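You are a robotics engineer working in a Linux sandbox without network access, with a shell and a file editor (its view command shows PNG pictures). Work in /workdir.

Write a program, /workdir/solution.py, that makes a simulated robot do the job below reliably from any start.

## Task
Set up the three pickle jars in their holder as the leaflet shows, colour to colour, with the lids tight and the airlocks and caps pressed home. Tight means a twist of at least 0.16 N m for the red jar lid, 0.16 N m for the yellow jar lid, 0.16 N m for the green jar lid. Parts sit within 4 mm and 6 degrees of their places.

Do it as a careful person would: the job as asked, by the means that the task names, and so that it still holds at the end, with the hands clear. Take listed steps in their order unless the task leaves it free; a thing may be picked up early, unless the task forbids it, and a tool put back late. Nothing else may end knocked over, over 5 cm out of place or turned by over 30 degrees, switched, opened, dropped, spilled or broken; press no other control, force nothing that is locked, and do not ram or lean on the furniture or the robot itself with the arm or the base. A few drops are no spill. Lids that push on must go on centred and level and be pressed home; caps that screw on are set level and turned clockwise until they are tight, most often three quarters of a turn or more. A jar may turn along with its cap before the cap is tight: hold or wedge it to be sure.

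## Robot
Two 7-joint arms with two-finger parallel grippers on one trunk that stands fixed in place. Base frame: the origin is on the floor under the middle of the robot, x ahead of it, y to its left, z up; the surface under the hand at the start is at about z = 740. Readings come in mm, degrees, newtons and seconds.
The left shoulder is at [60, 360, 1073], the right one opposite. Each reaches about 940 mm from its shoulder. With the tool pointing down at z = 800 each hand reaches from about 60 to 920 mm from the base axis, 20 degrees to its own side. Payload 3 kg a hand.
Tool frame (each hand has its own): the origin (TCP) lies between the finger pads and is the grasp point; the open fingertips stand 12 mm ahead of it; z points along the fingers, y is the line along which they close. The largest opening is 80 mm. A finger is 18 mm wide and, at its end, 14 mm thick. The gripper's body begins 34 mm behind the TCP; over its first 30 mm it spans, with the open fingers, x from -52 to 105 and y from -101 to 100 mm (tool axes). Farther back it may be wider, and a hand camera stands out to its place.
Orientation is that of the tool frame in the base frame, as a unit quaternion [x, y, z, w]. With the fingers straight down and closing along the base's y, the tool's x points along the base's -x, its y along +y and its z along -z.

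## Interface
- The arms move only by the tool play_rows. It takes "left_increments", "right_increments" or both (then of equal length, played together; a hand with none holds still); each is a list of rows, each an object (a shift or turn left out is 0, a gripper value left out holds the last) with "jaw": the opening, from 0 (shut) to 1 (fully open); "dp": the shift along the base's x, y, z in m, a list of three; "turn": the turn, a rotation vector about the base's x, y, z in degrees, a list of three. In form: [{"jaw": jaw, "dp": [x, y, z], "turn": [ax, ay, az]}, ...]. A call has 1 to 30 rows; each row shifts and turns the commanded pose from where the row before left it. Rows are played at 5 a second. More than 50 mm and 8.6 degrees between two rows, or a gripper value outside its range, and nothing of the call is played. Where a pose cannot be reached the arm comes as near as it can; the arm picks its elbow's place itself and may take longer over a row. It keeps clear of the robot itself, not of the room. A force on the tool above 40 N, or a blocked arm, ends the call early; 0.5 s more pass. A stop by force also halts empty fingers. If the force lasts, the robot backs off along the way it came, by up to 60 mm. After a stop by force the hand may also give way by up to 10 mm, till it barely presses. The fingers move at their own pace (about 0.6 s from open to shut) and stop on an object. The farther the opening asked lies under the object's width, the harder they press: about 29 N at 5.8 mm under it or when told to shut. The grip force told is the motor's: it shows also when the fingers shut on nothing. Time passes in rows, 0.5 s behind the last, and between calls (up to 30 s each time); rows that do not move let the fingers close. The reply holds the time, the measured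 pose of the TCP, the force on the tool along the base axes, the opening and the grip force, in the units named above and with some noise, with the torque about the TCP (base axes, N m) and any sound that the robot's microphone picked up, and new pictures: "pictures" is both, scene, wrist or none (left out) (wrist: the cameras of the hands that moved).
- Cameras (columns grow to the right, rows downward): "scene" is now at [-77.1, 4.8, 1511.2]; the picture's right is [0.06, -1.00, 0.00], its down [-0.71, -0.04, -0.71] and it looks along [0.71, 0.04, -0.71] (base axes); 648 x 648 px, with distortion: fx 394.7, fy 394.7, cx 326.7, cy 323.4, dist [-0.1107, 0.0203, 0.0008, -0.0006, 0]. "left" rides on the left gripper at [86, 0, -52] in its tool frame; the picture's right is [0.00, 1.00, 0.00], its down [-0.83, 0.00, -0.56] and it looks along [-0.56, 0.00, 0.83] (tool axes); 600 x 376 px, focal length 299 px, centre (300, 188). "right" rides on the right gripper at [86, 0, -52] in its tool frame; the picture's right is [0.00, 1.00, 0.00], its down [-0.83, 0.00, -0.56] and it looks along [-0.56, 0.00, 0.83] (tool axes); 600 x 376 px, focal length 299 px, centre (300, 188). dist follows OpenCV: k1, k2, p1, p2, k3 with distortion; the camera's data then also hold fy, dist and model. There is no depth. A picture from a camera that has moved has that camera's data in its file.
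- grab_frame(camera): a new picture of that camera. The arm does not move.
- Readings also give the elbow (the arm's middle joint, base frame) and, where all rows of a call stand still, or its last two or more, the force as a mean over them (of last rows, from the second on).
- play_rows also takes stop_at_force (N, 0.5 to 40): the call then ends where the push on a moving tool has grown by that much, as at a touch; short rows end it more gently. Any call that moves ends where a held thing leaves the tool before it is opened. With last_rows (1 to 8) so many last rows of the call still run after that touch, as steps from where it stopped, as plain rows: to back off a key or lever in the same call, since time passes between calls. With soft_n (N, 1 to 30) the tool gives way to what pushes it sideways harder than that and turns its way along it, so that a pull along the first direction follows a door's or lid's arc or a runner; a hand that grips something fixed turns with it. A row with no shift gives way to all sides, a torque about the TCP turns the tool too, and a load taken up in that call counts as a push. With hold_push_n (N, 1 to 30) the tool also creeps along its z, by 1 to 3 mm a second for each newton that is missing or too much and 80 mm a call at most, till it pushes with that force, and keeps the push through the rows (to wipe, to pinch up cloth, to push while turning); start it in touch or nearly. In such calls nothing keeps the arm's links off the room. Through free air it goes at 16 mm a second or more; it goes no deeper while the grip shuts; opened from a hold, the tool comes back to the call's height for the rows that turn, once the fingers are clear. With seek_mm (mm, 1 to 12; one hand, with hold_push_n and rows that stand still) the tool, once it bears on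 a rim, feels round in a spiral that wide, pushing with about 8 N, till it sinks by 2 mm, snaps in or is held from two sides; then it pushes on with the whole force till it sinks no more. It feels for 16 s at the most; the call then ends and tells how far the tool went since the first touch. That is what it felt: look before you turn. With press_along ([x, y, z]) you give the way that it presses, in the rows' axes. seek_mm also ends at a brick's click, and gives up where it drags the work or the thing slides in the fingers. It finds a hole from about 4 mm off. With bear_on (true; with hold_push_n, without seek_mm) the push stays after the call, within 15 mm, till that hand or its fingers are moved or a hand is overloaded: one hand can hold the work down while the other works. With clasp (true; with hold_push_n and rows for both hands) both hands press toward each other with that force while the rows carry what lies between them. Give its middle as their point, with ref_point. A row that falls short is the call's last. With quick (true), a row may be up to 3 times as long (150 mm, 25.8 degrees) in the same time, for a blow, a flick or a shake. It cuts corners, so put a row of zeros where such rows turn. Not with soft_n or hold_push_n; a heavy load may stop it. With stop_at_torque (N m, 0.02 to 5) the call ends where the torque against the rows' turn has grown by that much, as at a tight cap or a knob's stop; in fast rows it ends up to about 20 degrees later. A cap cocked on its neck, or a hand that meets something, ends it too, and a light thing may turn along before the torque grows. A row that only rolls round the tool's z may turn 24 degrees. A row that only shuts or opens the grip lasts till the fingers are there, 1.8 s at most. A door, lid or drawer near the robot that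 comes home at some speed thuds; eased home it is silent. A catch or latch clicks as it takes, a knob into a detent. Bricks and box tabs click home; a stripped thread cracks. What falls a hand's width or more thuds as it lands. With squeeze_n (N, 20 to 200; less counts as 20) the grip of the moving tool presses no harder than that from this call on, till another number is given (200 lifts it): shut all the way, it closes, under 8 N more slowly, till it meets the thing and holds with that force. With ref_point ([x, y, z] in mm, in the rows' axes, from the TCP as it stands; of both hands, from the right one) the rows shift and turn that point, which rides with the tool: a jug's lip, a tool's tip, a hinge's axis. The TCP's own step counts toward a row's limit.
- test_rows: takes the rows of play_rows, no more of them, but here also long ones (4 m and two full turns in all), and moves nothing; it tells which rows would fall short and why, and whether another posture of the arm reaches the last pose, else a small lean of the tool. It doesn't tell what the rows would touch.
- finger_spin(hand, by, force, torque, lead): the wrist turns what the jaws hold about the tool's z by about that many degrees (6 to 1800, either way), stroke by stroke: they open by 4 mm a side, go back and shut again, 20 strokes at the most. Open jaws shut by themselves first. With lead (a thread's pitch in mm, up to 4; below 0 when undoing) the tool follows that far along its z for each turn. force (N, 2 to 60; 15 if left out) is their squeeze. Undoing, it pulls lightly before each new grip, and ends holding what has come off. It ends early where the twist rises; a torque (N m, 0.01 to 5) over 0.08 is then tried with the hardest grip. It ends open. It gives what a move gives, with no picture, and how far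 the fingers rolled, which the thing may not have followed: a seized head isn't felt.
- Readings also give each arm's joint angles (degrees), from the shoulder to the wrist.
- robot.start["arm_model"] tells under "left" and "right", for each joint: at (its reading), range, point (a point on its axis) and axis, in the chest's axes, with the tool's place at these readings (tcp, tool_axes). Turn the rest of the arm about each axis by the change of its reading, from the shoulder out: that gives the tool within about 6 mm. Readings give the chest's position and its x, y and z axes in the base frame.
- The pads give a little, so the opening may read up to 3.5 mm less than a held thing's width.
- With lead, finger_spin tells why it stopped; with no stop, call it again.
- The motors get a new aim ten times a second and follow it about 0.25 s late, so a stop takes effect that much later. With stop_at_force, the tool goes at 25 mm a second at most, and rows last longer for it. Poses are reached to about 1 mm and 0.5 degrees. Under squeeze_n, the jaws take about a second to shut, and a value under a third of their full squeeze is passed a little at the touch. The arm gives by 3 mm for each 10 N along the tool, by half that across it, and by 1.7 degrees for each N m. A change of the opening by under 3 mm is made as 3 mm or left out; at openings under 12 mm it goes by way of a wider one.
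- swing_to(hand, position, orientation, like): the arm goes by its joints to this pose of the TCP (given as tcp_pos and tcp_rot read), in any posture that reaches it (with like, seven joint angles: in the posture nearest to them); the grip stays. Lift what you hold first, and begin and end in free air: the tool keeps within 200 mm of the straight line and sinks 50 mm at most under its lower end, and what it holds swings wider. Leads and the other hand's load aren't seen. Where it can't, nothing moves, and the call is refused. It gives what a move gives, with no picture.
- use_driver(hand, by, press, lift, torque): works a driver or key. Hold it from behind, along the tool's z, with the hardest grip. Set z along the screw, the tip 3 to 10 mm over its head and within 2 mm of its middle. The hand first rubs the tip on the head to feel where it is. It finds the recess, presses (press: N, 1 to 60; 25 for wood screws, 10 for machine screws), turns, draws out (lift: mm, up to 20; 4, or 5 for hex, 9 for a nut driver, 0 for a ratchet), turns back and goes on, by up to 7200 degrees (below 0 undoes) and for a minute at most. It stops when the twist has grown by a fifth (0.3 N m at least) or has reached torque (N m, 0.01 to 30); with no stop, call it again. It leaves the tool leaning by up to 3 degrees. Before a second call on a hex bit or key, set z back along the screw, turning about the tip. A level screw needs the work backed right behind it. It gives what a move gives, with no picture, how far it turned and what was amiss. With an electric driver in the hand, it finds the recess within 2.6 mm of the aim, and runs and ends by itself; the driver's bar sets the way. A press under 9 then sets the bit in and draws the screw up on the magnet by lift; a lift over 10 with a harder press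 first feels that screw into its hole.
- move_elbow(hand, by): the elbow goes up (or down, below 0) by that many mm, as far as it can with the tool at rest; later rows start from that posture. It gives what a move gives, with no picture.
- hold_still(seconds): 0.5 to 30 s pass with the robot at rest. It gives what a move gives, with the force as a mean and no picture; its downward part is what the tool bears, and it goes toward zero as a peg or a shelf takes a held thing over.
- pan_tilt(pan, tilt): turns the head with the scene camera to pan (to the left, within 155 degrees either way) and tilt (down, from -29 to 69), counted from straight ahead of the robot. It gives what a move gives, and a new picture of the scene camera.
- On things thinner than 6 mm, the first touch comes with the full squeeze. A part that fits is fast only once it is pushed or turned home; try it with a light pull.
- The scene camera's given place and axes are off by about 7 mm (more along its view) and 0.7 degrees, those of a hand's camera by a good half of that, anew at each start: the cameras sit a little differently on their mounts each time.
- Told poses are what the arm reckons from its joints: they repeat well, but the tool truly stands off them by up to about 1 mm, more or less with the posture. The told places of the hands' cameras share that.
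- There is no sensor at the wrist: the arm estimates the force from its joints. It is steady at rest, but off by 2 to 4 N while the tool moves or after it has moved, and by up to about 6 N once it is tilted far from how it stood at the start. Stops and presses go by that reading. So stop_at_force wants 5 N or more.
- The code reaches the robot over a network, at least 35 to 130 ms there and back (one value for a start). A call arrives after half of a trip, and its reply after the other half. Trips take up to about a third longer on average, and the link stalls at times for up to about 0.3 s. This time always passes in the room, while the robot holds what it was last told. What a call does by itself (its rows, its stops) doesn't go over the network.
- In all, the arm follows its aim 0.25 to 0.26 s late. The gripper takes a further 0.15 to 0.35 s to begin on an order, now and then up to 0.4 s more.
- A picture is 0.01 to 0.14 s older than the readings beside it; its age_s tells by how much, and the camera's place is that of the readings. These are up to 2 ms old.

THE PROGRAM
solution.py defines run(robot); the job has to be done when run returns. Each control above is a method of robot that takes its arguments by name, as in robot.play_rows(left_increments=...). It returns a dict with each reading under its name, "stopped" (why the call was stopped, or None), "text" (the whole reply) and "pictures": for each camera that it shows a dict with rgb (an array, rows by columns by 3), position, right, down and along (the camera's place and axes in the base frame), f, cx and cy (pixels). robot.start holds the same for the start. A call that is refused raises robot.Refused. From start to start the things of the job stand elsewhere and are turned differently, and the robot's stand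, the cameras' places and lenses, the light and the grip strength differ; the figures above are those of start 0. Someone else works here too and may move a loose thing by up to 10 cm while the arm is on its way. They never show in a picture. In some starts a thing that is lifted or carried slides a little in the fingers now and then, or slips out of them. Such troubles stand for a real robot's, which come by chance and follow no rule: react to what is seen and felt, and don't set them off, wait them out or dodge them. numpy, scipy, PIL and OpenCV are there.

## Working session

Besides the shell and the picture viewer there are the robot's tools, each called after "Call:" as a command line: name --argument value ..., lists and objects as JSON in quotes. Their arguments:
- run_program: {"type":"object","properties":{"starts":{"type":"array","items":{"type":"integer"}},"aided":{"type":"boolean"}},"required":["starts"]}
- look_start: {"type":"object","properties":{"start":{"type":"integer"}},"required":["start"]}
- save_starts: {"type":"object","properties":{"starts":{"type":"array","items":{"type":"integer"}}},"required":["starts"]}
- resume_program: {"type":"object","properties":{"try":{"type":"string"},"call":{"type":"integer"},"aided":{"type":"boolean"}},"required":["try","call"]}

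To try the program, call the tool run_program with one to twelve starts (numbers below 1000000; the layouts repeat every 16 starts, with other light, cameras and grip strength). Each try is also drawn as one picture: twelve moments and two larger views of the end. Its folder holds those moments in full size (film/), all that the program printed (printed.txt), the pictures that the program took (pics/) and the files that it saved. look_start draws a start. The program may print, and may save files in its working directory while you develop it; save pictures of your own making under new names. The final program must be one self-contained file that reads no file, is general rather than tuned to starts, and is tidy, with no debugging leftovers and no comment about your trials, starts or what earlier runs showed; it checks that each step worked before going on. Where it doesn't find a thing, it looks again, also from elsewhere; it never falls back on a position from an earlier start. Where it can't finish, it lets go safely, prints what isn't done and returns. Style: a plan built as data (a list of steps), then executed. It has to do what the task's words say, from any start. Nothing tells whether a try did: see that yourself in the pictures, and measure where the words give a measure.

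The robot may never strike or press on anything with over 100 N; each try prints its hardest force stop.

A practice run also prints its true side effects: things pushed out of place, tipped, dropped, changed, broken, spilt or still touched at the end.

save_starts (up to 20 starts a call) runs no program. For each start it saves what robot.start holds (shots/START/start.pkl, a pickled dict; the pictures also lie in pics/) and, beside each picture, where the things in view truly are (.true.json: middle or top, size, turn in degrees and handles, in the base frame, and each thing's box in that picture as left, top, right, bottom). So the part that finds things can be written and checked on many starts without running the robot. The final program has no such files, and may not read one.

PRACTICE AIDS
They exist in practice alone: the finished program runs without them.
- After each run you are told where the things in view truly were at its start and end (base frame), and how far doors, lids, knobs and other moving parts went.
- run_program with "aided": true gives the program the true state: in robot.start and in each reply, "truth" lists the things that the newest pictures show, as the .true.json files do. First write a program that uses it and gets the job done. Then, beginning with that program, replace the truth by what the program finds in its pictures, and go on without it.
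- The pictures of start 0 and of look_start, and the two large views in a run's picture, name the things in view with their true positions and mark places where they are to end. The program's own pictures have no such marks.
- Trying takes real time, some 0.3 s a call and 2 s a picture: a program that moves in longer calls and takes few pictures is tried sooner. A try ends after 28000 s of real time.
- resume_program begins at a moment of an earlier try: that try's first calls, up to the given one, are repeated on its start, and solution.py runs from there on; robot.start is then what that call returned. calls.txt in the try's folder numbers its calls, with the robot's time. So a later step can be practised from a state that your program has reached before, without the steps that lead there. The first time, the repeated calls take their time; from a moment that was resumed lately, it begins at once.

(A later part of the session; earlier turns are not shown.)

Call:
run_program --starts '[0,3,7,9,11,12]' --aided true

```text
start 0: the program ran to its end; ended at 1470 s after 1105 calls; force stops 0; side effects: none; picture: runs/015_start0/film.png
truly, at the start (base frame, mm): oak jar holder middle [564.0, -9.0, 757.0], turned -170.0 degrees; red label jar middle [814.0, 361.0, 799.0], turned 54.0 degrees; glass weight middle [557.0, 517.0, 753.0], turned 91.0 degrees; yellow label jar middle [742.0, 121.0, 799.0], turned 92.0 degrees; glass weight middle [714.0, 252.0, 753.0], turned -163.0 degrees; green label jar middle [696.0, 344.0, 799.0], turned -75.0 degrees; glass weight middle [549.0, 225.0, 753.0], turned 53.0 degrees; red jar lid middle [694.0, -164.0, 750.0], turned 144.0 degrees; red airlock middle [561.0, -368.0, 756.0], turned -78.0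 degrees; red airlock cap middle [443.0, -212.0, 746.0], turned -82.0 degrees; yellow jar lid middle [542.0, -145.0, 750.0], turned 28.0 degrees; yellow airlock middle [899.0, -361.0, 756.0], turned -48.0 degrees; yellow airlock cap middle [805.0, -38.0, 746.0], turned 82.0 degrees; green jar lid middle [601.0, -298.0, 750.0], turned 46.0 degrees; green airlock middle [716.0, -424.0, 756.0], turned 118.0 degrees; green airlock cap middle [777.0, 37.0, 746.0], turned 180.0 degrees
truly, at the end (base frame, mm): oak jar holder middle [564.0, -9.0, 757.0], turned -170.0 degrees; red label jar middle [658.0, 7.0, 808.0], turned 11.0 degrees; glass weight middle [471.0, -25.0, 846.0], turned 33.0 degrees; yellow label jar middle [564.0, -9.0, 808.0], turned 100.0 degrees; glass weight middle [564.0, -10.0, 846.0], turned 160.0 degrees; green label jar middle [470.0, -26.0, 808.0], turned -79.0 degrees; glass weight middle [657.0, 8.0, 846.0], turned 27.0 degrees; red jar lid middle [658.0, 7.0, 865.0], turned 65.0 degrees; red airlock middle [658.0, 7.0, 908.0], turned -148.0 degrees; red airlock cap middle [443.0, -212.0, 746.0], turned -82.0 degrees; yellow jar lid middle [564.0, -9.0, 865.0], turned -83.0 degrees; yellow airlock middle [564.0, -9.0, 908.0], turned 97.0 degrees; yellow airlock cap middle [621.0, 183.0, 746.0], turned 77.0 degrees; green jar lid middle [470.0, -26.0, 865.0], turned -16.0 degrees; green airlock middle [716.0, -424.0, 756.0], turned 118.0 degrees; green airlock cap middle [498.0, 158.0, 746.0], turned 175.0 degrees
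.4,0.0) lean 0.0/0
 738.7 #436    lined yellow lid ag 0.61/155 err (1.1,-1.9,-0.6) lean 0.0/0 off (1.5,0.5)
 742.5 #438     feel 8.0 touch (0.1,0.2,4.0) F [0.6, -0.5, 1.5]
 746.1 #439     ['heard: snap']
 746.1 #439     feel 28.0 touch (0.6,1.2,27.8) F [-0.9, 1.3, 5.0]
 748.7 #442    verify yellow airlock ag 0.11/137 err (1.1,-2.9,0.0) lean 0.0/0 -> yellow airlock ag 0.44/136 err (1.1,-0.9,-1.8) lean 0.0/0 fast True
 748.7 #442 STEP press the red airlock into its lid
 748.7 #442   take red airlock (561.0,-367.9,756.0) right slant 65 skew 0 cost 8.6 
 769.7 #451    recheck True red airlock ag 0.65/275 err (-0.5,0.5,0.0) lean 90.0/90
 773.2 #453     feel 8.0 free (0.0,-0.4,-0.0) F [-0.1, -0.8, 0.5]
 773.2 #454    recheck True red airlock ag 0.47/273 err (-0.9,0.1,0.0) lean 90.0/90
 775.0 #455     shut 30.9 28.4
 784.8 #460    grasp red airlock ag 0.51/237 err (-0.6,0.9,-0.5) lean 1.5/0 change (-0.7,1.3,2.7) (-0.2,-1.4,0.3)
 784.8 #460    holder True holder ag 0.00/0 err (-1.2,-0.7,0.0) lean 0.0/0
 786.8 #462    grasp red airlock ag 0.52/237 err (-1.4,0.3,-0.3) lean 0.6/2 change (-0.1,0.1,0.2) (0.1,-0.2,-0.3)
 786.8 #462    holder True holder ag 0.00/0 err (-1.5,0.3,0.0) lean 0.0/0
 786.8 #462    lined red lid ag 0.94/156 err (-1.5,-0.6,-0.7) lean 0.0/0 off (1.0,-0.8)
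 790.3 #464     feel 8.0 free (0.1,1.0,2.8) F [-0.2, 0.3, 1.3]
 794.1 #465     ['heard: snap']
 794.1 #465     feel 28.0 touch (0.3,0.1,28.0) F [0.2, -2.0, -2.2]
 796.7 #468    verify red airlock ag 0.09/139 err (-1.5,-0.6,-0.0) lean 0.0/0 -> red airlock ag 0.11/139 err (-1.5,0.8,-0.0) lean 0.0/0 fast True
press the red airlock into its lid: the red airlock does not show in its seat
 796.7 #468    SEARCH red airlock
press the red airlock into its lid: the red airlock is nowhere to be seen
 929.6 #596    SEARCH red airlock
1020.0 #680    VAULT right
press the red airlock into its lid: the red airlock is nowhere to be seen
1067.2 #725    SEARCH red airlock
press the red airlock into its lid: the red airlock is nowhere to be seen
1196.0 #850    SEARCH red airlock
1281.4 #930    VAULT right
press the red airlock into its lid: the red airlock is nowhere to be seen
1333.3 #976    SEARCH red airlock
press the red airlock into its lid: the red airlock is nowhere to be seen
Not done: press the red airlock into its lid; press the green airlock into its lid; press the yellow cap onto its airlock; press the red cap onto its airlock; press the green cap onto its airlock
cpu 136 views 223 calls 1105 t 1470.4

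start 3: the program ran to its end; ended at 1507 s after 1106 calls; force stops 0; side effects: none; picture: runs/015_start3/film.png
truly, at the start (base frame, mm): oak jar holder middle [767.0, 112.0, 757.0], turned 83.0 degrees; red label jar middle [878.0, 421.0, 799.0], turned 141.0 degrees; glass weight middle [739.0, 374.0, 753.0], turned -14.0 degrees; yellow label jar middle [611.0, 413.0, 799.0], turned -137.0 degrees; glass weight middle [652.0, 278.0, 753.0], turned 151.0 degrees; green label jar middle [535.0, 253.0, 799.0], turned -131.0 degrees; glass weight middle [945.0, 295.0, 753.0], turned -56.0 degrees; red jar lid middle [437.0, -134.0, 750.0], turned -29.0 degrees; red airlock middle [514.0, -344.0, 756.0], turned 8.0 degrees; red airlock cap middle [649.0, 105.0, 746.0], turned -153.0 degrees; yellow jar lid middle [510.0, 60.0, 750.0], turned -99.0 degrees; yellow airlock middle [666.0, -99.0, 756.0], turned 169.0 degrees; yellow airlock cap middle [626.0, 6.0, 746.0], turned -59.0 degrees; green jar lid middle [598.0, -229.0, 750.0], turned 53.0 degrees; green airlock middle [830.0, -132.0, 756.0], turned 95.0 degrees; green airlock cap middle [802.0, -385.0, 746.0], turned 40.0 degrees
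truly, at the end (base frame, mm): oak jar holder middle [767.0, 112.0, 757.0], turned 83.0 degrees; red label jar middle [755.0, 18.0, 808.0], turned 83.0 degrees; yellow label jar middle [767.0, 112.0, 808.0], turned 173.0 degrees; green label jar middle [779.0, 206.0, 808.0], turned 174.0 degrees; glass weight middle [755.0, 18.0, 846.0], turned -147.0 degrees; red jar lid middle [755.0, 18.0, 865.0], turned -95.0 degrees; red airlock middle [755.0, 18.0, 908.0], turned -123.0 degrees; red airlock cap middle [649.0, 105.0, 746.0], turned -153.0 degrees; yellow jar lid middle [767.0, 112.0, 865.0], turned -166.0 degrees; yellow airlock middle [767.0, 112.0, 908.0], turned -174.0 degrees; yellow airlock cap middle [626.0, 6.0, 746.0], turned -59.0 degrees; green jar lid middle [779.0, 206.0, 865.0], turned -1.0 degrees; green airlock middle [830.0, -132.0, 756.0], turned 95.0 degrees; green airlock cap middle [802.0, -385.0, 746.0], turned 40.0 degrees
1.5, 1.3, 0.7]
 755.5 #449    verify yellow airlock ag 0.06/103 err (0.9,-1.0,0.0) lean 0.0/0 -> yellow airlock ag 0.55/96 err (-1.3,-0.9,-1.9) lean 0.0/0 fast True
 755.5 #449 STEP press the red airlock into its lid
 755.5 #449   take red airlock (512.8,-344.7,756.0) right slant 60 skew 0 cost 6.2 
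 762.3 #454    recheck True red airlock ag 0.74/272 err (-0.9,-0.8,0.0) lean 90.0/90
 765.7 #456     feel 8.0 free (-0.7,-0.5,-0.4) F [-1.3, 2.4, -0.1]
 765.7 #457    recheck True red airlock ag 0.51/273 err (-0.4,-0.5,0.0) lean 90.0/90
 767.6 #458     shut 31.7 45.2
 775.6 #463    grasp red airlock ag 0.59/192 err (1.3,3.1,1.0) lean 5.5/1 change (-2.4,0.9,1.8) (0.4,-5.9,-0.6)
 775.6 #463    holder True holder ag 0.83/36 err (0.3,0.3,0.0) lean 0.0/0
 777.7 #465    grasp red airlock ag 0.61/200 err (1.0,3.0,0.6) lean 0.8/6 change (0.2,-0.3,-0.3) (0.4,0.3,-0.2)
 777.7 #465    holder True holder ag 0.87/39 err (0.1,0.4,0.0) lean 0.0/0
 777.7 #465    lined red lid ag 0.79/156 err (0.0,-0.2,-0.7) lean 0.0/0 off (0.2,-0.3)
 781.0 #467     feel 8.0 touch (0.1,0.1,15.4) F [-0.6, 0.5, -2.3]
 795.4 #468     play_rows ["right joints allow a turn about the tool's z of: [220.0, -220.0]", 'the right tool went since the first touch: [2.3, 3.3, -10.2]', 'stopped in row 2 (right hand): it sank and bears again, or is held from two sides; the commanded pose is now the measured one'] [758.4, 20.0, 926.8]
 799.6 #469     ['heard: snap']
 799.6 #469     feel 28.0 touch (0.2,-0.7,28.0) F [0.1, -0.2, 1.5]
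 803.0 #472    verify red airlock ag 0.06/129 err (0.0,-0.2,-0.0) lean 0.0/0 -> red airlock ag 0.42/117 err (-0.3,-1.7,-2.2) lean 0.0/0 fast True
press the red airlock into its lid: the red airlock does not show in its seat
 803.0 #472    SEARCH red airlock
press the red airlock into its lid: the red airlock is nowhere to be seen
 946.4 #601    SEARCH red airlock
press the red airlock into its lid: the red airlock is nowhere to be seen
1095.5 #730    SEARCH red airlock
press the red airlock into its lid: the red airlock is nowhere to be seen
1231.8 #857    SEARCH red airlock
press the red airlock into its lid: the red airlock is nowhere to be seen
1366.8 #980    SEARCH red airlock
press the red airlock into its lid: the red airlock is nowhere to be seen
Not done: press the red airlock into its lid; press the green airlock into its lid; press the yellow cap onto its airlock; press the red cap onto its airlock; press the green cap onto its airlock
cpu 109 views 227 calls 1106 t 1506.6

start 7: the program ran to its end; ended at 2016 s after 1476 calls; force stops 0; side effects: pickle jar yellow is still touched; picture: runs/015_start7/film.png
truly, at the start (base frame, mm): oak jar holder middle [643.0, 45.0, 757.0], turned -95.0 degrees; red label jar middle [821.0, 303.0, 799.0], turned 38.0 degrees; glass weight middle [513.0, 12.0, 753.0], turned -25.0 degrees; yellow label jar middle [512.0, 232.0, 799.0], turned 20.0 degrees; glass weight middle [430.0, 287.0, 753.0], turned 177.0 degrees; green label jar middle [650.0, 339.0, 799.0], turned -92.0 degrees; glass weight middle [633.0, 257.0, 753.0], turned 58.0 degrees; red jar lid middle [574.0, -372.0, 750.0], turned -86.0 degrees; red airlock middle [622.0, -469.0, 756.0], turned 59.0 degrees; red airlock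 cap middle [400.0, 12.0, 746.0], turned -163.0 degrees; yellow jar lid middle [578.0, -189.0, 750.0], turned -100.0 degrees; yellow airlock middle [464.0, -206.0, 756.0], turned -116.0 degrees; yellow airlock cap middle [450.0, -313.0, 746.0], turned -90.0 degrees; green jar lid middle [623.0, -283.0, 750.0], turned -108.0 degrees; green airlock middle [753.0, 54.0, 756.0], turned -92.0 degrees; green airlock cap middle [825.0, -337.0, 746.0], turned 74.0 degrees
truly, at the end (base frame, mm): oak jar holder middle [617.0, 46.0, 757.0], turned -91.0 degrees; red label jar middle [821.0, 303.0, 799.0], turned 38.0 degrees; glass weight middle [513.0, 12.0, 753.0], turned -25.0 degrees; yellow label jar middle [345.0, 500.0, 1048.0], turned -90.0 degrees; glass weight middle [430.0, 287.0, 753.0], turned 177.0 degrees; green label jar middle [650.0, 339.0, 799.0], turned -92.0 degrees; glass weight middle [633.0, 257.0, 753.0], turned 58.0 degrees; red jar lid middle [574.0, -372.0, 750.0], turned -86.0 degrees; red airlock middle [622.0, -469.0, 756.0], turned 59.0 degrees; red airlock cap middle [400.0, 12.0, 746.0], turned -163.0 degrees; yellow jar lid middle [578.0, -189.0, 750.0], turned -100.0 degrees; yellow airlock middle [464.0, -206.0, 756.0], turned -116.0 degrees; yellow airlock cap middle [450.0, -313.0, 746.0], turned -90.0 degrees; green jar lid middle [623.0, -283.0, 750.0], turned -108.0 degrees; green airlock cap middle [825.0, -337.0, 746.0], turned 74.0 degrees
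r (-0.0,-0.2,-0.0) lean 0.0/0
1163.2 #839     shut 52.0 29.9
1167.9 #844    grasp yellow jar ag 1.00/120 err (-0.3,0.4,0.2) lean 0.3/0 change (0.1,0.2,-0.0) (-0.0,0.4,0.0)
1167.9 #844    holder False holder ag 0.03/449 err (25.4,-1.0,-0.0) lean 0.0/0
1167.9 #844    SEARCH holder
stand the yellow jar in its pocket: the holder is nowhere to be seen
1441.4 #1048     feel 8.0 touch (0.3,0.5,6.5) F [0.3, 1.3, -1.9]
1443.7 #1051    recheck True yellow jar ag 0.99/89 err (0.5,0.5,-0.0) lean 0.0/0
1443.7 #1051   take yellow jar (521.5,220.5,799.0) left slant 10 skew 0 cost 0.2 
1445.7 #1053    recheck True yellow jar ag 1.00/95 err (0.8,0.3,-0.0) lean 0.0/0
1448.9 #1055     feel 8.0 free (-0.6,-0.2,-0.5) F [-0.7, 0.8, 1.0]
1448.9 #1056    recheck True yellow jar ag 0.93/120 err (0.6,0.4,-0.0) lean 0.0/0
1450.8 #1057     shut 52.0 30.1
1455.2 #1062    grasp yellow jar ag 0.99/120 err (0.3,0.2,0.2) lean 0.7/0 change (0.4,0.2,-0.6) (-0.0,0.4,0.2)
1455.2 #1062    holder False holder ag 0.03/475 err (25.4,-1.0,-0.0) lean 0.0/0
1455.2 #1062    SEARCH holder
1602.5 #1177    VAULT right
stand the yellow jar in its pocket: the holder is nowhere to be seen
1735.6 #1264     feel 8.0 touch (0.3,0.4,9.4) F [-0.1, 1.0, -2.8]
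1737.7 #1267    recheck False yellow jar ag 0.00/94 err (-13.0,1.0,0.0) lean 0.0/0
1737.7 #1267   take yellow jar (473.2,139.9,799.0) left slant 5 skew 0 cost 0.3 
1739.7 #1269    recheck True yellow jar ag 0.98/89 err (0.6,1.0,0.0) lean 0.0/0
1742.9 #1271     feel 8.0 free (0.4,-0.2,0.5) F [0.8, 0.6, 2.2]
1742.9 #1272    recheck True yellow jar ag 0.99/120 err (0.3,0.7,0.0) lean 0.0/0
1744.8 #1273     shut 52.0 30.2
1749.3 #1278    grasp yellow jar ag 1.00/120 err (0.2,-0.1,-0.2) lean 0.0/0 change (-0.2,0.1,0.0) (-0.0,0.2,0.0)
1749.3 #1278    holder False holder ag 0.03/448 err (25.4,-1.0,-0.0) lean 0.0/0
1749.3 #1278    SEARCH holder
stand the yellow jar in its pocket: the holder is nowhere to be seen
Not done: stand the yellow jar in its pocket; stand the red jar in its pocket; stand the green jar in its pocket; put a weight into the yellow jar; put a weight into the red jar; put a weight into the green jar; screw the yellow lid on tight; screw the red lid on tight; screw the green lid on tight; press the yellow airlock into its lid; press the red airlock into its lid; press the green airlock into its lid; press the yellow cap onto its airlock; press the red cap onto its airlock; press the green cap onto its airlock
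cpu 146 views 285 calls 1476 t 2016.1

start 9: the program ran to its end; ended at 603 s after 409 calls; force stops 0; side effects: none; picture: runs/015_start9/film.png
truly, at the start (base frame, mm): oak jar holder middle [714.0, 95.0, 757.0], turned -91.0 degrees; red label jar middle [688.0, 486.0, 799.0], turned 131.0 degrees; glass weight middle [483.0, 87.0, 753.0], turned 52.0 degrees; yellow label jar middle [962.0, 382.0, 799.0], turned -74.0 degrees; glass weight middle [570.0, 411.0, 753.0], turned -169.0 degrees; green label jar middle [405.0, 187.0, 799.0], turned -156.0 degrees; glass weight middle [586.0, 317.0, 753.0], turned -76.0 degrees; red jar lid middle [875.0, -153.0, 750.0], turned 76.0 degrees; red airlock middle [825.0, 79.0, 756.0], turned 126.0 degrees; red airlock cap middle [509.0, 167.0, 746.0], turned -89.0 degrees; yellow jar lid middle [688.0, -114.0, 750.0], turned 89.0 degrees; yellow airlock middle [470.0, -228.0, 756.0], turned 91.0 degrees; yellow airlock cap middle [581.0, -213.0, 746.0], turned 22.0 degrees; green jar lid middle [575.0, -103.0, 750.0], turned -165.0 degrees; green airlock middle [732.0, -294.0, 756.0], turned -85.0 degrees; green airlock cap middle [627.0, -330.0, 746.0], turned -7.0 degrees
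truly, at the end (base frame, mm): oak jar holder middle [714.0, 95.0, 757.0], turned -91.0 degrees; red label jar middle [688.0, 486.0, 799.0], turned 131.0 degrees; glass weight middle [483.0, 87.0, 753.0], turned 52.0 degrees; yellow label jar middle [962.0, 382.0, 799.0], turned -74.0 degrees; glass weight middle [570.0, 411.0, 753.0], turned -169.0 degrees; green label jar middle [405.0, 187.0, 799.0], turned -156.0 degrees; glass weight middle [586.0, 317.0, 753.0], turned -76.0 degrees; red jar lid middle [875.0, -153.0, 750.0], turned 76.0 degrees; red airlock middle [575.0, 46.0, 756.0], turned -46.0 degrees; red airlock cap middle [509.0, 167.0, 746.0], turned -89.0 degrees; yellow jar lid middle [688.0, -114.0, 750.0], turned 89.0 degrees; yellow airlock middle [470.0, -228.0, 756.0], turned 91.0 degrees; yellow airlock cap middle [581.0, -213.0, 746.0], turned 22.0 degrees; green jar lid middle [575.0, -103.0, 750.0], turned -165.0 degrees; green airlock middle [732.0, -294.0, 756.0], turned -85.0 degrees; green airlock cap middle [627.0, -330.0, 746.0], turned -7.0 degrees
lean 90
 345.8 #244 STEP stand the yellow jar in its pocket
 345.8 #244   take yellow jar (961.4,382.0,799.0) left slant 65 skew 0 cost 16.7 to (460.0,-40.0,740.0)
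 363.3 #250    recheck False yellow jar ag 0.00/0 err (-0.6,0.0,0.0) lean 0.0/0
stand the yellow jar in its pocket: the yellow jar is not where it was
 364.3 #251    SEARCH yellow jar
 401.2 #276    found yellow jar (961.5,383.0,799.0) lean 0
 401.2 #276   take yellow jar (961.5,383.0,799.0) left slant 45 skew 0 cost 14.1 
 410.4 #281    recheck False yellow jar ag 0.00/0 err (-0.5,1.0,0.0) lean 0.0/0
stand the yellow jar in its pocket: the yellow jar is not where it was
 411.4 #282    SEARCH yellow jar
 447.6 #307    found yellow jar (961.7,382.7,799.0) lean 0
 447.6 #307   take yellow jar (961.7,382.7,799.0) left slant 45 skew 0 cost 14.1 
 456.5 #312    recheck False yellow jar ag 0.00/0 err (-0.3,0.7,0.0) lean 0.0/0
stand the yellow jar in its pocket: the yellow jar is not where it was
 457.5 #313    SEARCH yellow jar
 493.6 #338    found yellow jar (961.7,383.1,799.0) lean 0
 493.6 #338   take yellow jar (961.7,383.1,799.0) left slant 45 skew 0 cost 14.1 
 502.7 #343    recheck False yellow jar ag 0.00/0 err (-0.3,1.1,0.0) lean 0.0/0
stand the yellow jar in its pocket: the yellow jar is not where it was
 503.7 #344    SEARCH yellow jar
 539.5 #369    found yellow jar (961.6,383.0,799.0) lean 0
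 539.5 #369   take yellow jar (961.6,383.0,799.0) left slant 45 skew 0 cost 14.1 
 548.4 #374    recheck False yellow jar ag 0.00/0 err (-0.4,1.0,0.0) lean 0.0/0
stand the yellow jar in its pocket: the yellow jar is not where it was
 549.5 #375    SEARCH yellow jar
 586.9 #399    found yellow jar (961.5,382.9,799.0) lean 0
 586.9 #399   take yellow jar (961.5,382.9,799.0) left slant 45 skew 0 cost 14.1 
 596.2 #404    recheck False yellow jar ag 0.00/0 err (-0.5,0.9,0.0) lean 0.0/0
stand the yellow jar in its pocket: the yellow jar is not where it was
Not done: stand the yellow jar in its pocket; stand the red jar in its pocket; stand the green jar in its pocket; put a weight into the yellow jar; put a weight into the red jar; put a weight into the green jar; screw the yellow lid on tight; screw the red lid on tight; screw the green lid on tight; press the yellow airlock into its lid; press the red airlock into its lid; press the green airlock into its lid; press the yellow cap onto its airlock; press the red cap onto its airlock; press the green cap onto its airlock
cpu 99 views 79 calls 409 t 602.9

start 11: the program ran to its end; ended at 1022 s after 661 calls; force stops 0; side effects: none; picture: runs/015_start11/film.png
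truly, at the start (base frame, mm): oak jar holder middle [761.0, 14.0, 757.0], turned -91.0 degrees; red label jar middle [731.0, 431.0, 799.0], turned 58.0 degrees; glass weight middle [801.0, 225.0, 753.0], turned 145.0 degrees; yellow label jar middle [603.0, 98.0, 799.0], turned 81.0 degrees; glass weight middle [943.0, 352.0, 753.0], turned -165.0 degrees; green label jar middle [715.0, 214.0, 799.0], turned 103.0 degrees; glass weight middle [696.0, 337.0, 753.0], turned 61.0 degrees; red jar lid middle [581.0, -255.0, 750.0], turned 0.0 degrees; red airlock middle [864.0, -81.0, 756.0], turned 73.0 degrees; red airlock cap middle [521.0, -156.0, 746.0], turned 70.0 degrees; yellow jar lid middle [690.0, -388.0, 750.0], turned -1.0 degrees; yellow airlock middle [641.0, -145.0, 756.0], turned 50.0 degrees; yellow airlock cap middle [546.0, -21.0, 746.0], turned 61.0 degrees; green jar lid middle [721.0, -287.0, 750.0], turned -157.0 degrees; green airlock middle [817.0, -451.0, 756.0], turned -39.0 degrees; green airlock cap middle [558.0, -345.0, 746.0], turned -161.0 degrees
truly, at the end (base frame, mm): oak jar holder middle [761.0, 14.0, 757.0], turned -92.0 degrees; red label jar middle [764.0, 109.0, 808.0], turned -2.0 degrees; yellow label jar middle [761.0, 14.0, 808.0], turned 87.0 degrees; glass weight middle [761.0, 15.0, 846.0], turned -178.0 degrees; green label jar middle [758.0, -81.0, 808.0], turned 90.0 degrees; glass weight middle [759.0, -81.0, 846.0], turned 44.0 degrees; red jar lid middle [764.0, 109.0, 865.0], turned -62.0 degrees; red airlock middle [479.0, 73.0, 756.0], turned 136.0 degrees; red airlock cap middle [521.0, -156.0, 746.0], turned 70.0 degrees; yellow jar lid middle [761.0, 14.0, 865.0], turned -64.0 degrees; yellow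 airlock middle [641.0, -145.0, 756.0], turned 50.0 degrees; yellow airlock cap middle [546.0, -21.0, 746.0], turned 61.0 degrees; green jar lid middle [758.0, -81.0, 865.0], turned 128.0 degrees; green airlock middle [817.0, -451.0, 756.0], turned -39.0 degrees; green airlock cap middle [558.0, -345.0, 746.0], turned -161.0 degrees
2.2,-0.8,-0.0) lean 90.0/90
press the yellow airlock into its lid: the yellow airlock is not where it was
 814.5 #516    SEARCH yellow airlock
 848.3 #541    found yellow airlock (639.3,-145.7,756.0) lean 90
 848.3 #541   take yellow airlock (639.3,-145.7,756.0) right slant 90 skew 0 cost 8.6 to (408.2,-91.8,756.0)
 857.4 #546    recheck True yellow airlock ag 0.66/249 err (-2.1,-0.0,-0.0) lean 90.0/90
 860.9 #548     feel 8.0 free (0.1,0.4,-0.6) F [-0.6, -0.6, 0.4]
 860.9 #549    recheck False yellow airlock ag 0.15/149 err (-2.1,-0.0,-0.0) lean 90.0/90
press the yellow airlock into its lid: the yellow airlock is not where it was
 862.0 #550    SEARCH yellow airlock
 895.1 #575    found yellow airlock (639.0,-146.2,756.0) lean 90
 895.1 #575   take yellow airlock (639.0,-146.2,756.0) left slant 90 skew 0 cost 8.6 to (408.2,-91.8,756.0)
 912.1 #583    recheck True yellow airlock ag 0.69/244 err (-1.5,0.2,0.0) lean 90.0/90
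 915.7 #585     feel 8.0 free (-0.5,0.1,-0.3) F [0.0, 0.3, -0.6]
 915.7 #586    recheck False yellow airlock ag 0.41/143 err (-1.5,0.2,0.0) lean 90.0/90
press the yellow airlock into its lid: the yellow airlock is not where it was
 916.8 #587    SEARCH yellow airlock
 955.4 #614    found yellow airlock (639.1,-145.8,756.0) lean 90
 955.4 #614   take yellow airlock (639.1,-145.8,756.0) right slant 90 skew 0 cost 8.6 to (408.2,-91.8,756.0)
 965.1 #619    recheck True yellow airlock ag 0.65/249 err (-2.3,-0.3,-0.0) lean 90.0/90
 968.4 #621     feel 8.0 free (-0.2,0.2,0.1) F [0.4, 0.6, 1.5]
 968.4 #622    recheck False yellow airlock ag 0.19/149 err (-2.3,-0.3,-0.0) lean 90.0/90
press the yellow airlock into its lid: the yellow airlock is not where it was
 969.5 #623    SEARCH yellow airlock
1003.0 #648    found yellow airlock (639.3,-146.1,756.0) lean 90
1003.0 #648   take yellow airlock (639.3,-146.1,756.0) right slant 90 skew 0 cost 8.6 to (408.2,-91.8,756.0)
1012.1 #653    recheck True yellow airlock ag 0.66/250 err (-2.2,-0.4,-0.0) lean 90.0/90
1015.4 #655     feel 8.0 free (0.7,0.0,0.1) F [0.5, 1.3, 1.2]
1015.4 #656    recheck False yellow airlock ag 0.35/150 err (-2.2,-0.4,-0.0) lean 90.0/90
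press the yellow airlock into its lid: the yellow airlock is not where it was
Not done: press the yellow airlock into its lid; press the red airlock into its lid; press the green airlock into its lid; press the yellow cap onto its airlock; press the red cap onto its airlock; press the green cap onto its airlock
cpu 101 views 124 calls 661 t 1021.7

start 12: the program ran to its end; ended at 1852 s after 1195 calls; force stops 0; side effects: none; picture: runs/015_start12/film.png
truly, at the start (base frame, mm): oak jar holder middle [649.0, -8.0, 757.0], turned -88.0 degrees; red label jar middle [478.0, 106.0, 799.0], turned 139.0 degrees; glass weight middle [745.0, 445.0, 753.0], turned -5.0 degrees; yellow label jar middle [536.0, 396.0, 799.0], turned -48.0 degrees; glass weight middle [597.0, 283.0, 753.0], turned -58.0 degrees; green label jar middle [774.0, 310.0, 799.0], turned -141.0 degrees; glass weight middle [360.0, 110.0, 753.0], turned -101.0 degrees; red jar lid middle [578.0, -426.0, 750.0], turned 25.0 degrees; red airlock middle [815.0, -265.0, 756.0], turned -93.0 degrees; red airlock cap middle [761.0, 131.0, 746.0], turned -110.0 degrees; yellow jar lid middle [493.0, -308.0, 750.0], turned 180.0 degrees; yellow airlock middle [844.0, -406.0, 756.0], turned -65.0 degrees; yellow airlock cap middle [758.0, -457.0, 746.0], turned 6.0 degrees; green jar lid middle [647.0, -262.0, 750.0], turned 30.0 degrees; green airlock middle [764.0, -96.0, 756.0], turned 89.0 degrees; green airlock cap middle [505.0, 12.0, 746.0], turned 96.0 degrees
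truly, at the end (base frame, mm): oak jar holder middle [649.0, -8.0, 757.0], turned -88.0 degrees; red label jar middle [646.0, 87.0, 808.0], turned 94.0 degrees; glass weight middle [646.0, 87.0, 846.0], turned -24.0 degrees; yellow label jar middle [649.0, -8.0, 808.0], turned -86.0 degrees; glass weight middle [650.0, -8.0, 846.0], turned -74.0 degrees; green label jar middle [653.0, -103.0, 808.0], turned -176.0 degrees; glass weight middle [653.0, -103.0, 846.0], turned -139.0 degrees; red jar lid middle [646.0, 87.0, 865.0], turned -16.0 degrees; red airlock middle [585.0, -32.0, 756.0], turned -174.0 degrees; red airlock cap middle [679.0, 279.0, 746.0], turned -94.0 degrees; yellow jar lid middle [649.0, -8.0, 865.0], turned 108.0 degrees; yellow airlock middle [649.0, -8.0, 908.0], turned 42.0 degrees; yellow airlock cap middle [758.0, -457.0, 746.0], turned 6.0 degrees; green jar lid middle [653.0, -103.0, 865.0], turned -41.0 degrees; green airlock middle [425.0, 234.0, 756.0], turned 90.0 degrees; green airlock cap middle [464.0, -46.0, 746.0], turned 113.0 degrees
  found red airlock (532.4,22.2,756.0) lean 90
1664.4 #1081   take red airlock (532.4,22.2,756.0) left slant 90 skew -55 cost 12.1 to (380.0,-115.0,756.0)
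1686.0 #1085    recheck True red airlock ag 0.74/283 err (0.7,2.1,0.0) lean 90.0/90
1689.5 #1087     feel 8.0 free (0.6,-0.2,0.2) F [1.2, 0.1, -0.4]
1689.5 #1088    recheck True red airlock ag 0.55/208 err (1.5,2.0,0.0) lean 90.0/90
1691.0 #1089     shut 33.3 25.1
1691.0 #1089    VAULT left
1703.1 #1093     feel 8.0 touch (-0.2,0.8,5.9) F [2.0, -0.1, -0.3]
1705.6 #1096    recheck False red airlock ag 0.02/282 err (28.0,-11.0,0.0) lean 90.0/90
press the red airlock into its lid: the red airlock did not stay as it was put down
1705.6 #1096    SEARCH red airlock
1746.0 #1124    found red airlock (350.4,-148.0,756.0) lean 90
1746.0 #1124   take red airlock (350.4,-148.0,756.0) left slant 60 skew 0 cost 6.3 
1761.0 #1133    recheck True red airlock ag 0.73/271 err (-0.9,1.8,0.0) lean 90.0/90
1764.5 #1135     feel 8.0 free (0.4,0.2,0.4) F [2.2, 0.1, 1.2]
1764.5 #1136    recheck True red airlock ag 0.56/268 err (-0.7,1.1,0.0) lean 90.0/90
1766.3 #1137     shut 31.5 25.2
1767.9 #1139     STOP play_rows stopped in row 6 (left hand): the held thing left the tool; the commanded pose is now the measured one
press the red airlock into its lid: the red airlock slipped out of the fingers
1767.9 #1139    SEARCH red airlock
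1806.4 #1166    found red airlock (385.2,-182.8,756.0) lean 90
1806.4 #1166   take red airlock (385.2,-182.8,756.0) left slant 60 skew 0 cost 6.3 
1821.7 #1175    recheck True red airlock ag 0.76/270 err (-1.0,1.2,0.0) lean 90.0/90
1825.1 #1177     feel 8.0 free (-0.9,-0.7,-0.6) F [3.1, 1.1, 1.3]
1825.1 #1178    recheck True red airlock ag 0.63/266 err (-0.5,0.5,0.0) lean 90.0/90
1827.5 #1179     shut 31.8 24.7
1837.5 #1184    grasp red airlock ag 0.51/229 err (-3.0,-1.9,2.2) lean 1.1/0 change (-4.3,-0.4,1.9) (0.1,1.3,-0.1)
1837.5 #1184    holder False holder ag 0.00/0 err (-1.6,-2.0,0.0) lean 0.0/0
1837.5 #1184    SEARCH holder
1847.6 #1191     ['heard: thud']
1847.6 #1191     STOP play_rows stopped in row 4 (left hand): the held thing left the tool; the commanded pose is now the measured one
press the red airlock into its lid: the red airlock slipped out of the fingers
Not done: press the red airlock into its lid; press the green airlock into its lid; press the yellow cap onto its airlock; press the red cap onto its airlock; press the green cap onto its airlock
cpu 193 views 231 calls 1195 t 1852.1
```

```bash
cd /workdir && wc -l dev/src/*.py && ls runs
```

```text
  286 dev/src/10_geometry.py
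  387 dev/src/20_vision.py
  137 dev/src/30_reach.py
  191 dev/src/40_hand.py
  253 dev/src/50_planner.py
  187 dev/src/60_scene.py
  281 dev/src/70_job.py
 1722 total
002_start1
003_start0
004_start0
006_start0
007_start7
008_start7
009_start0
009_start10
009_start15
009_start3
009_start4
009_start5
010_start1
010_start2
011_start0
011_start10
011_start11
011_start12
011_start13
011_start3
011_start4
011_start5
011_start6
011_start7
011_start8
011_start9
012_start14
012_start15
013_start5
014_start5
015_start0
015_start11
015_start12
015_start3
015_start7
015_start9
```

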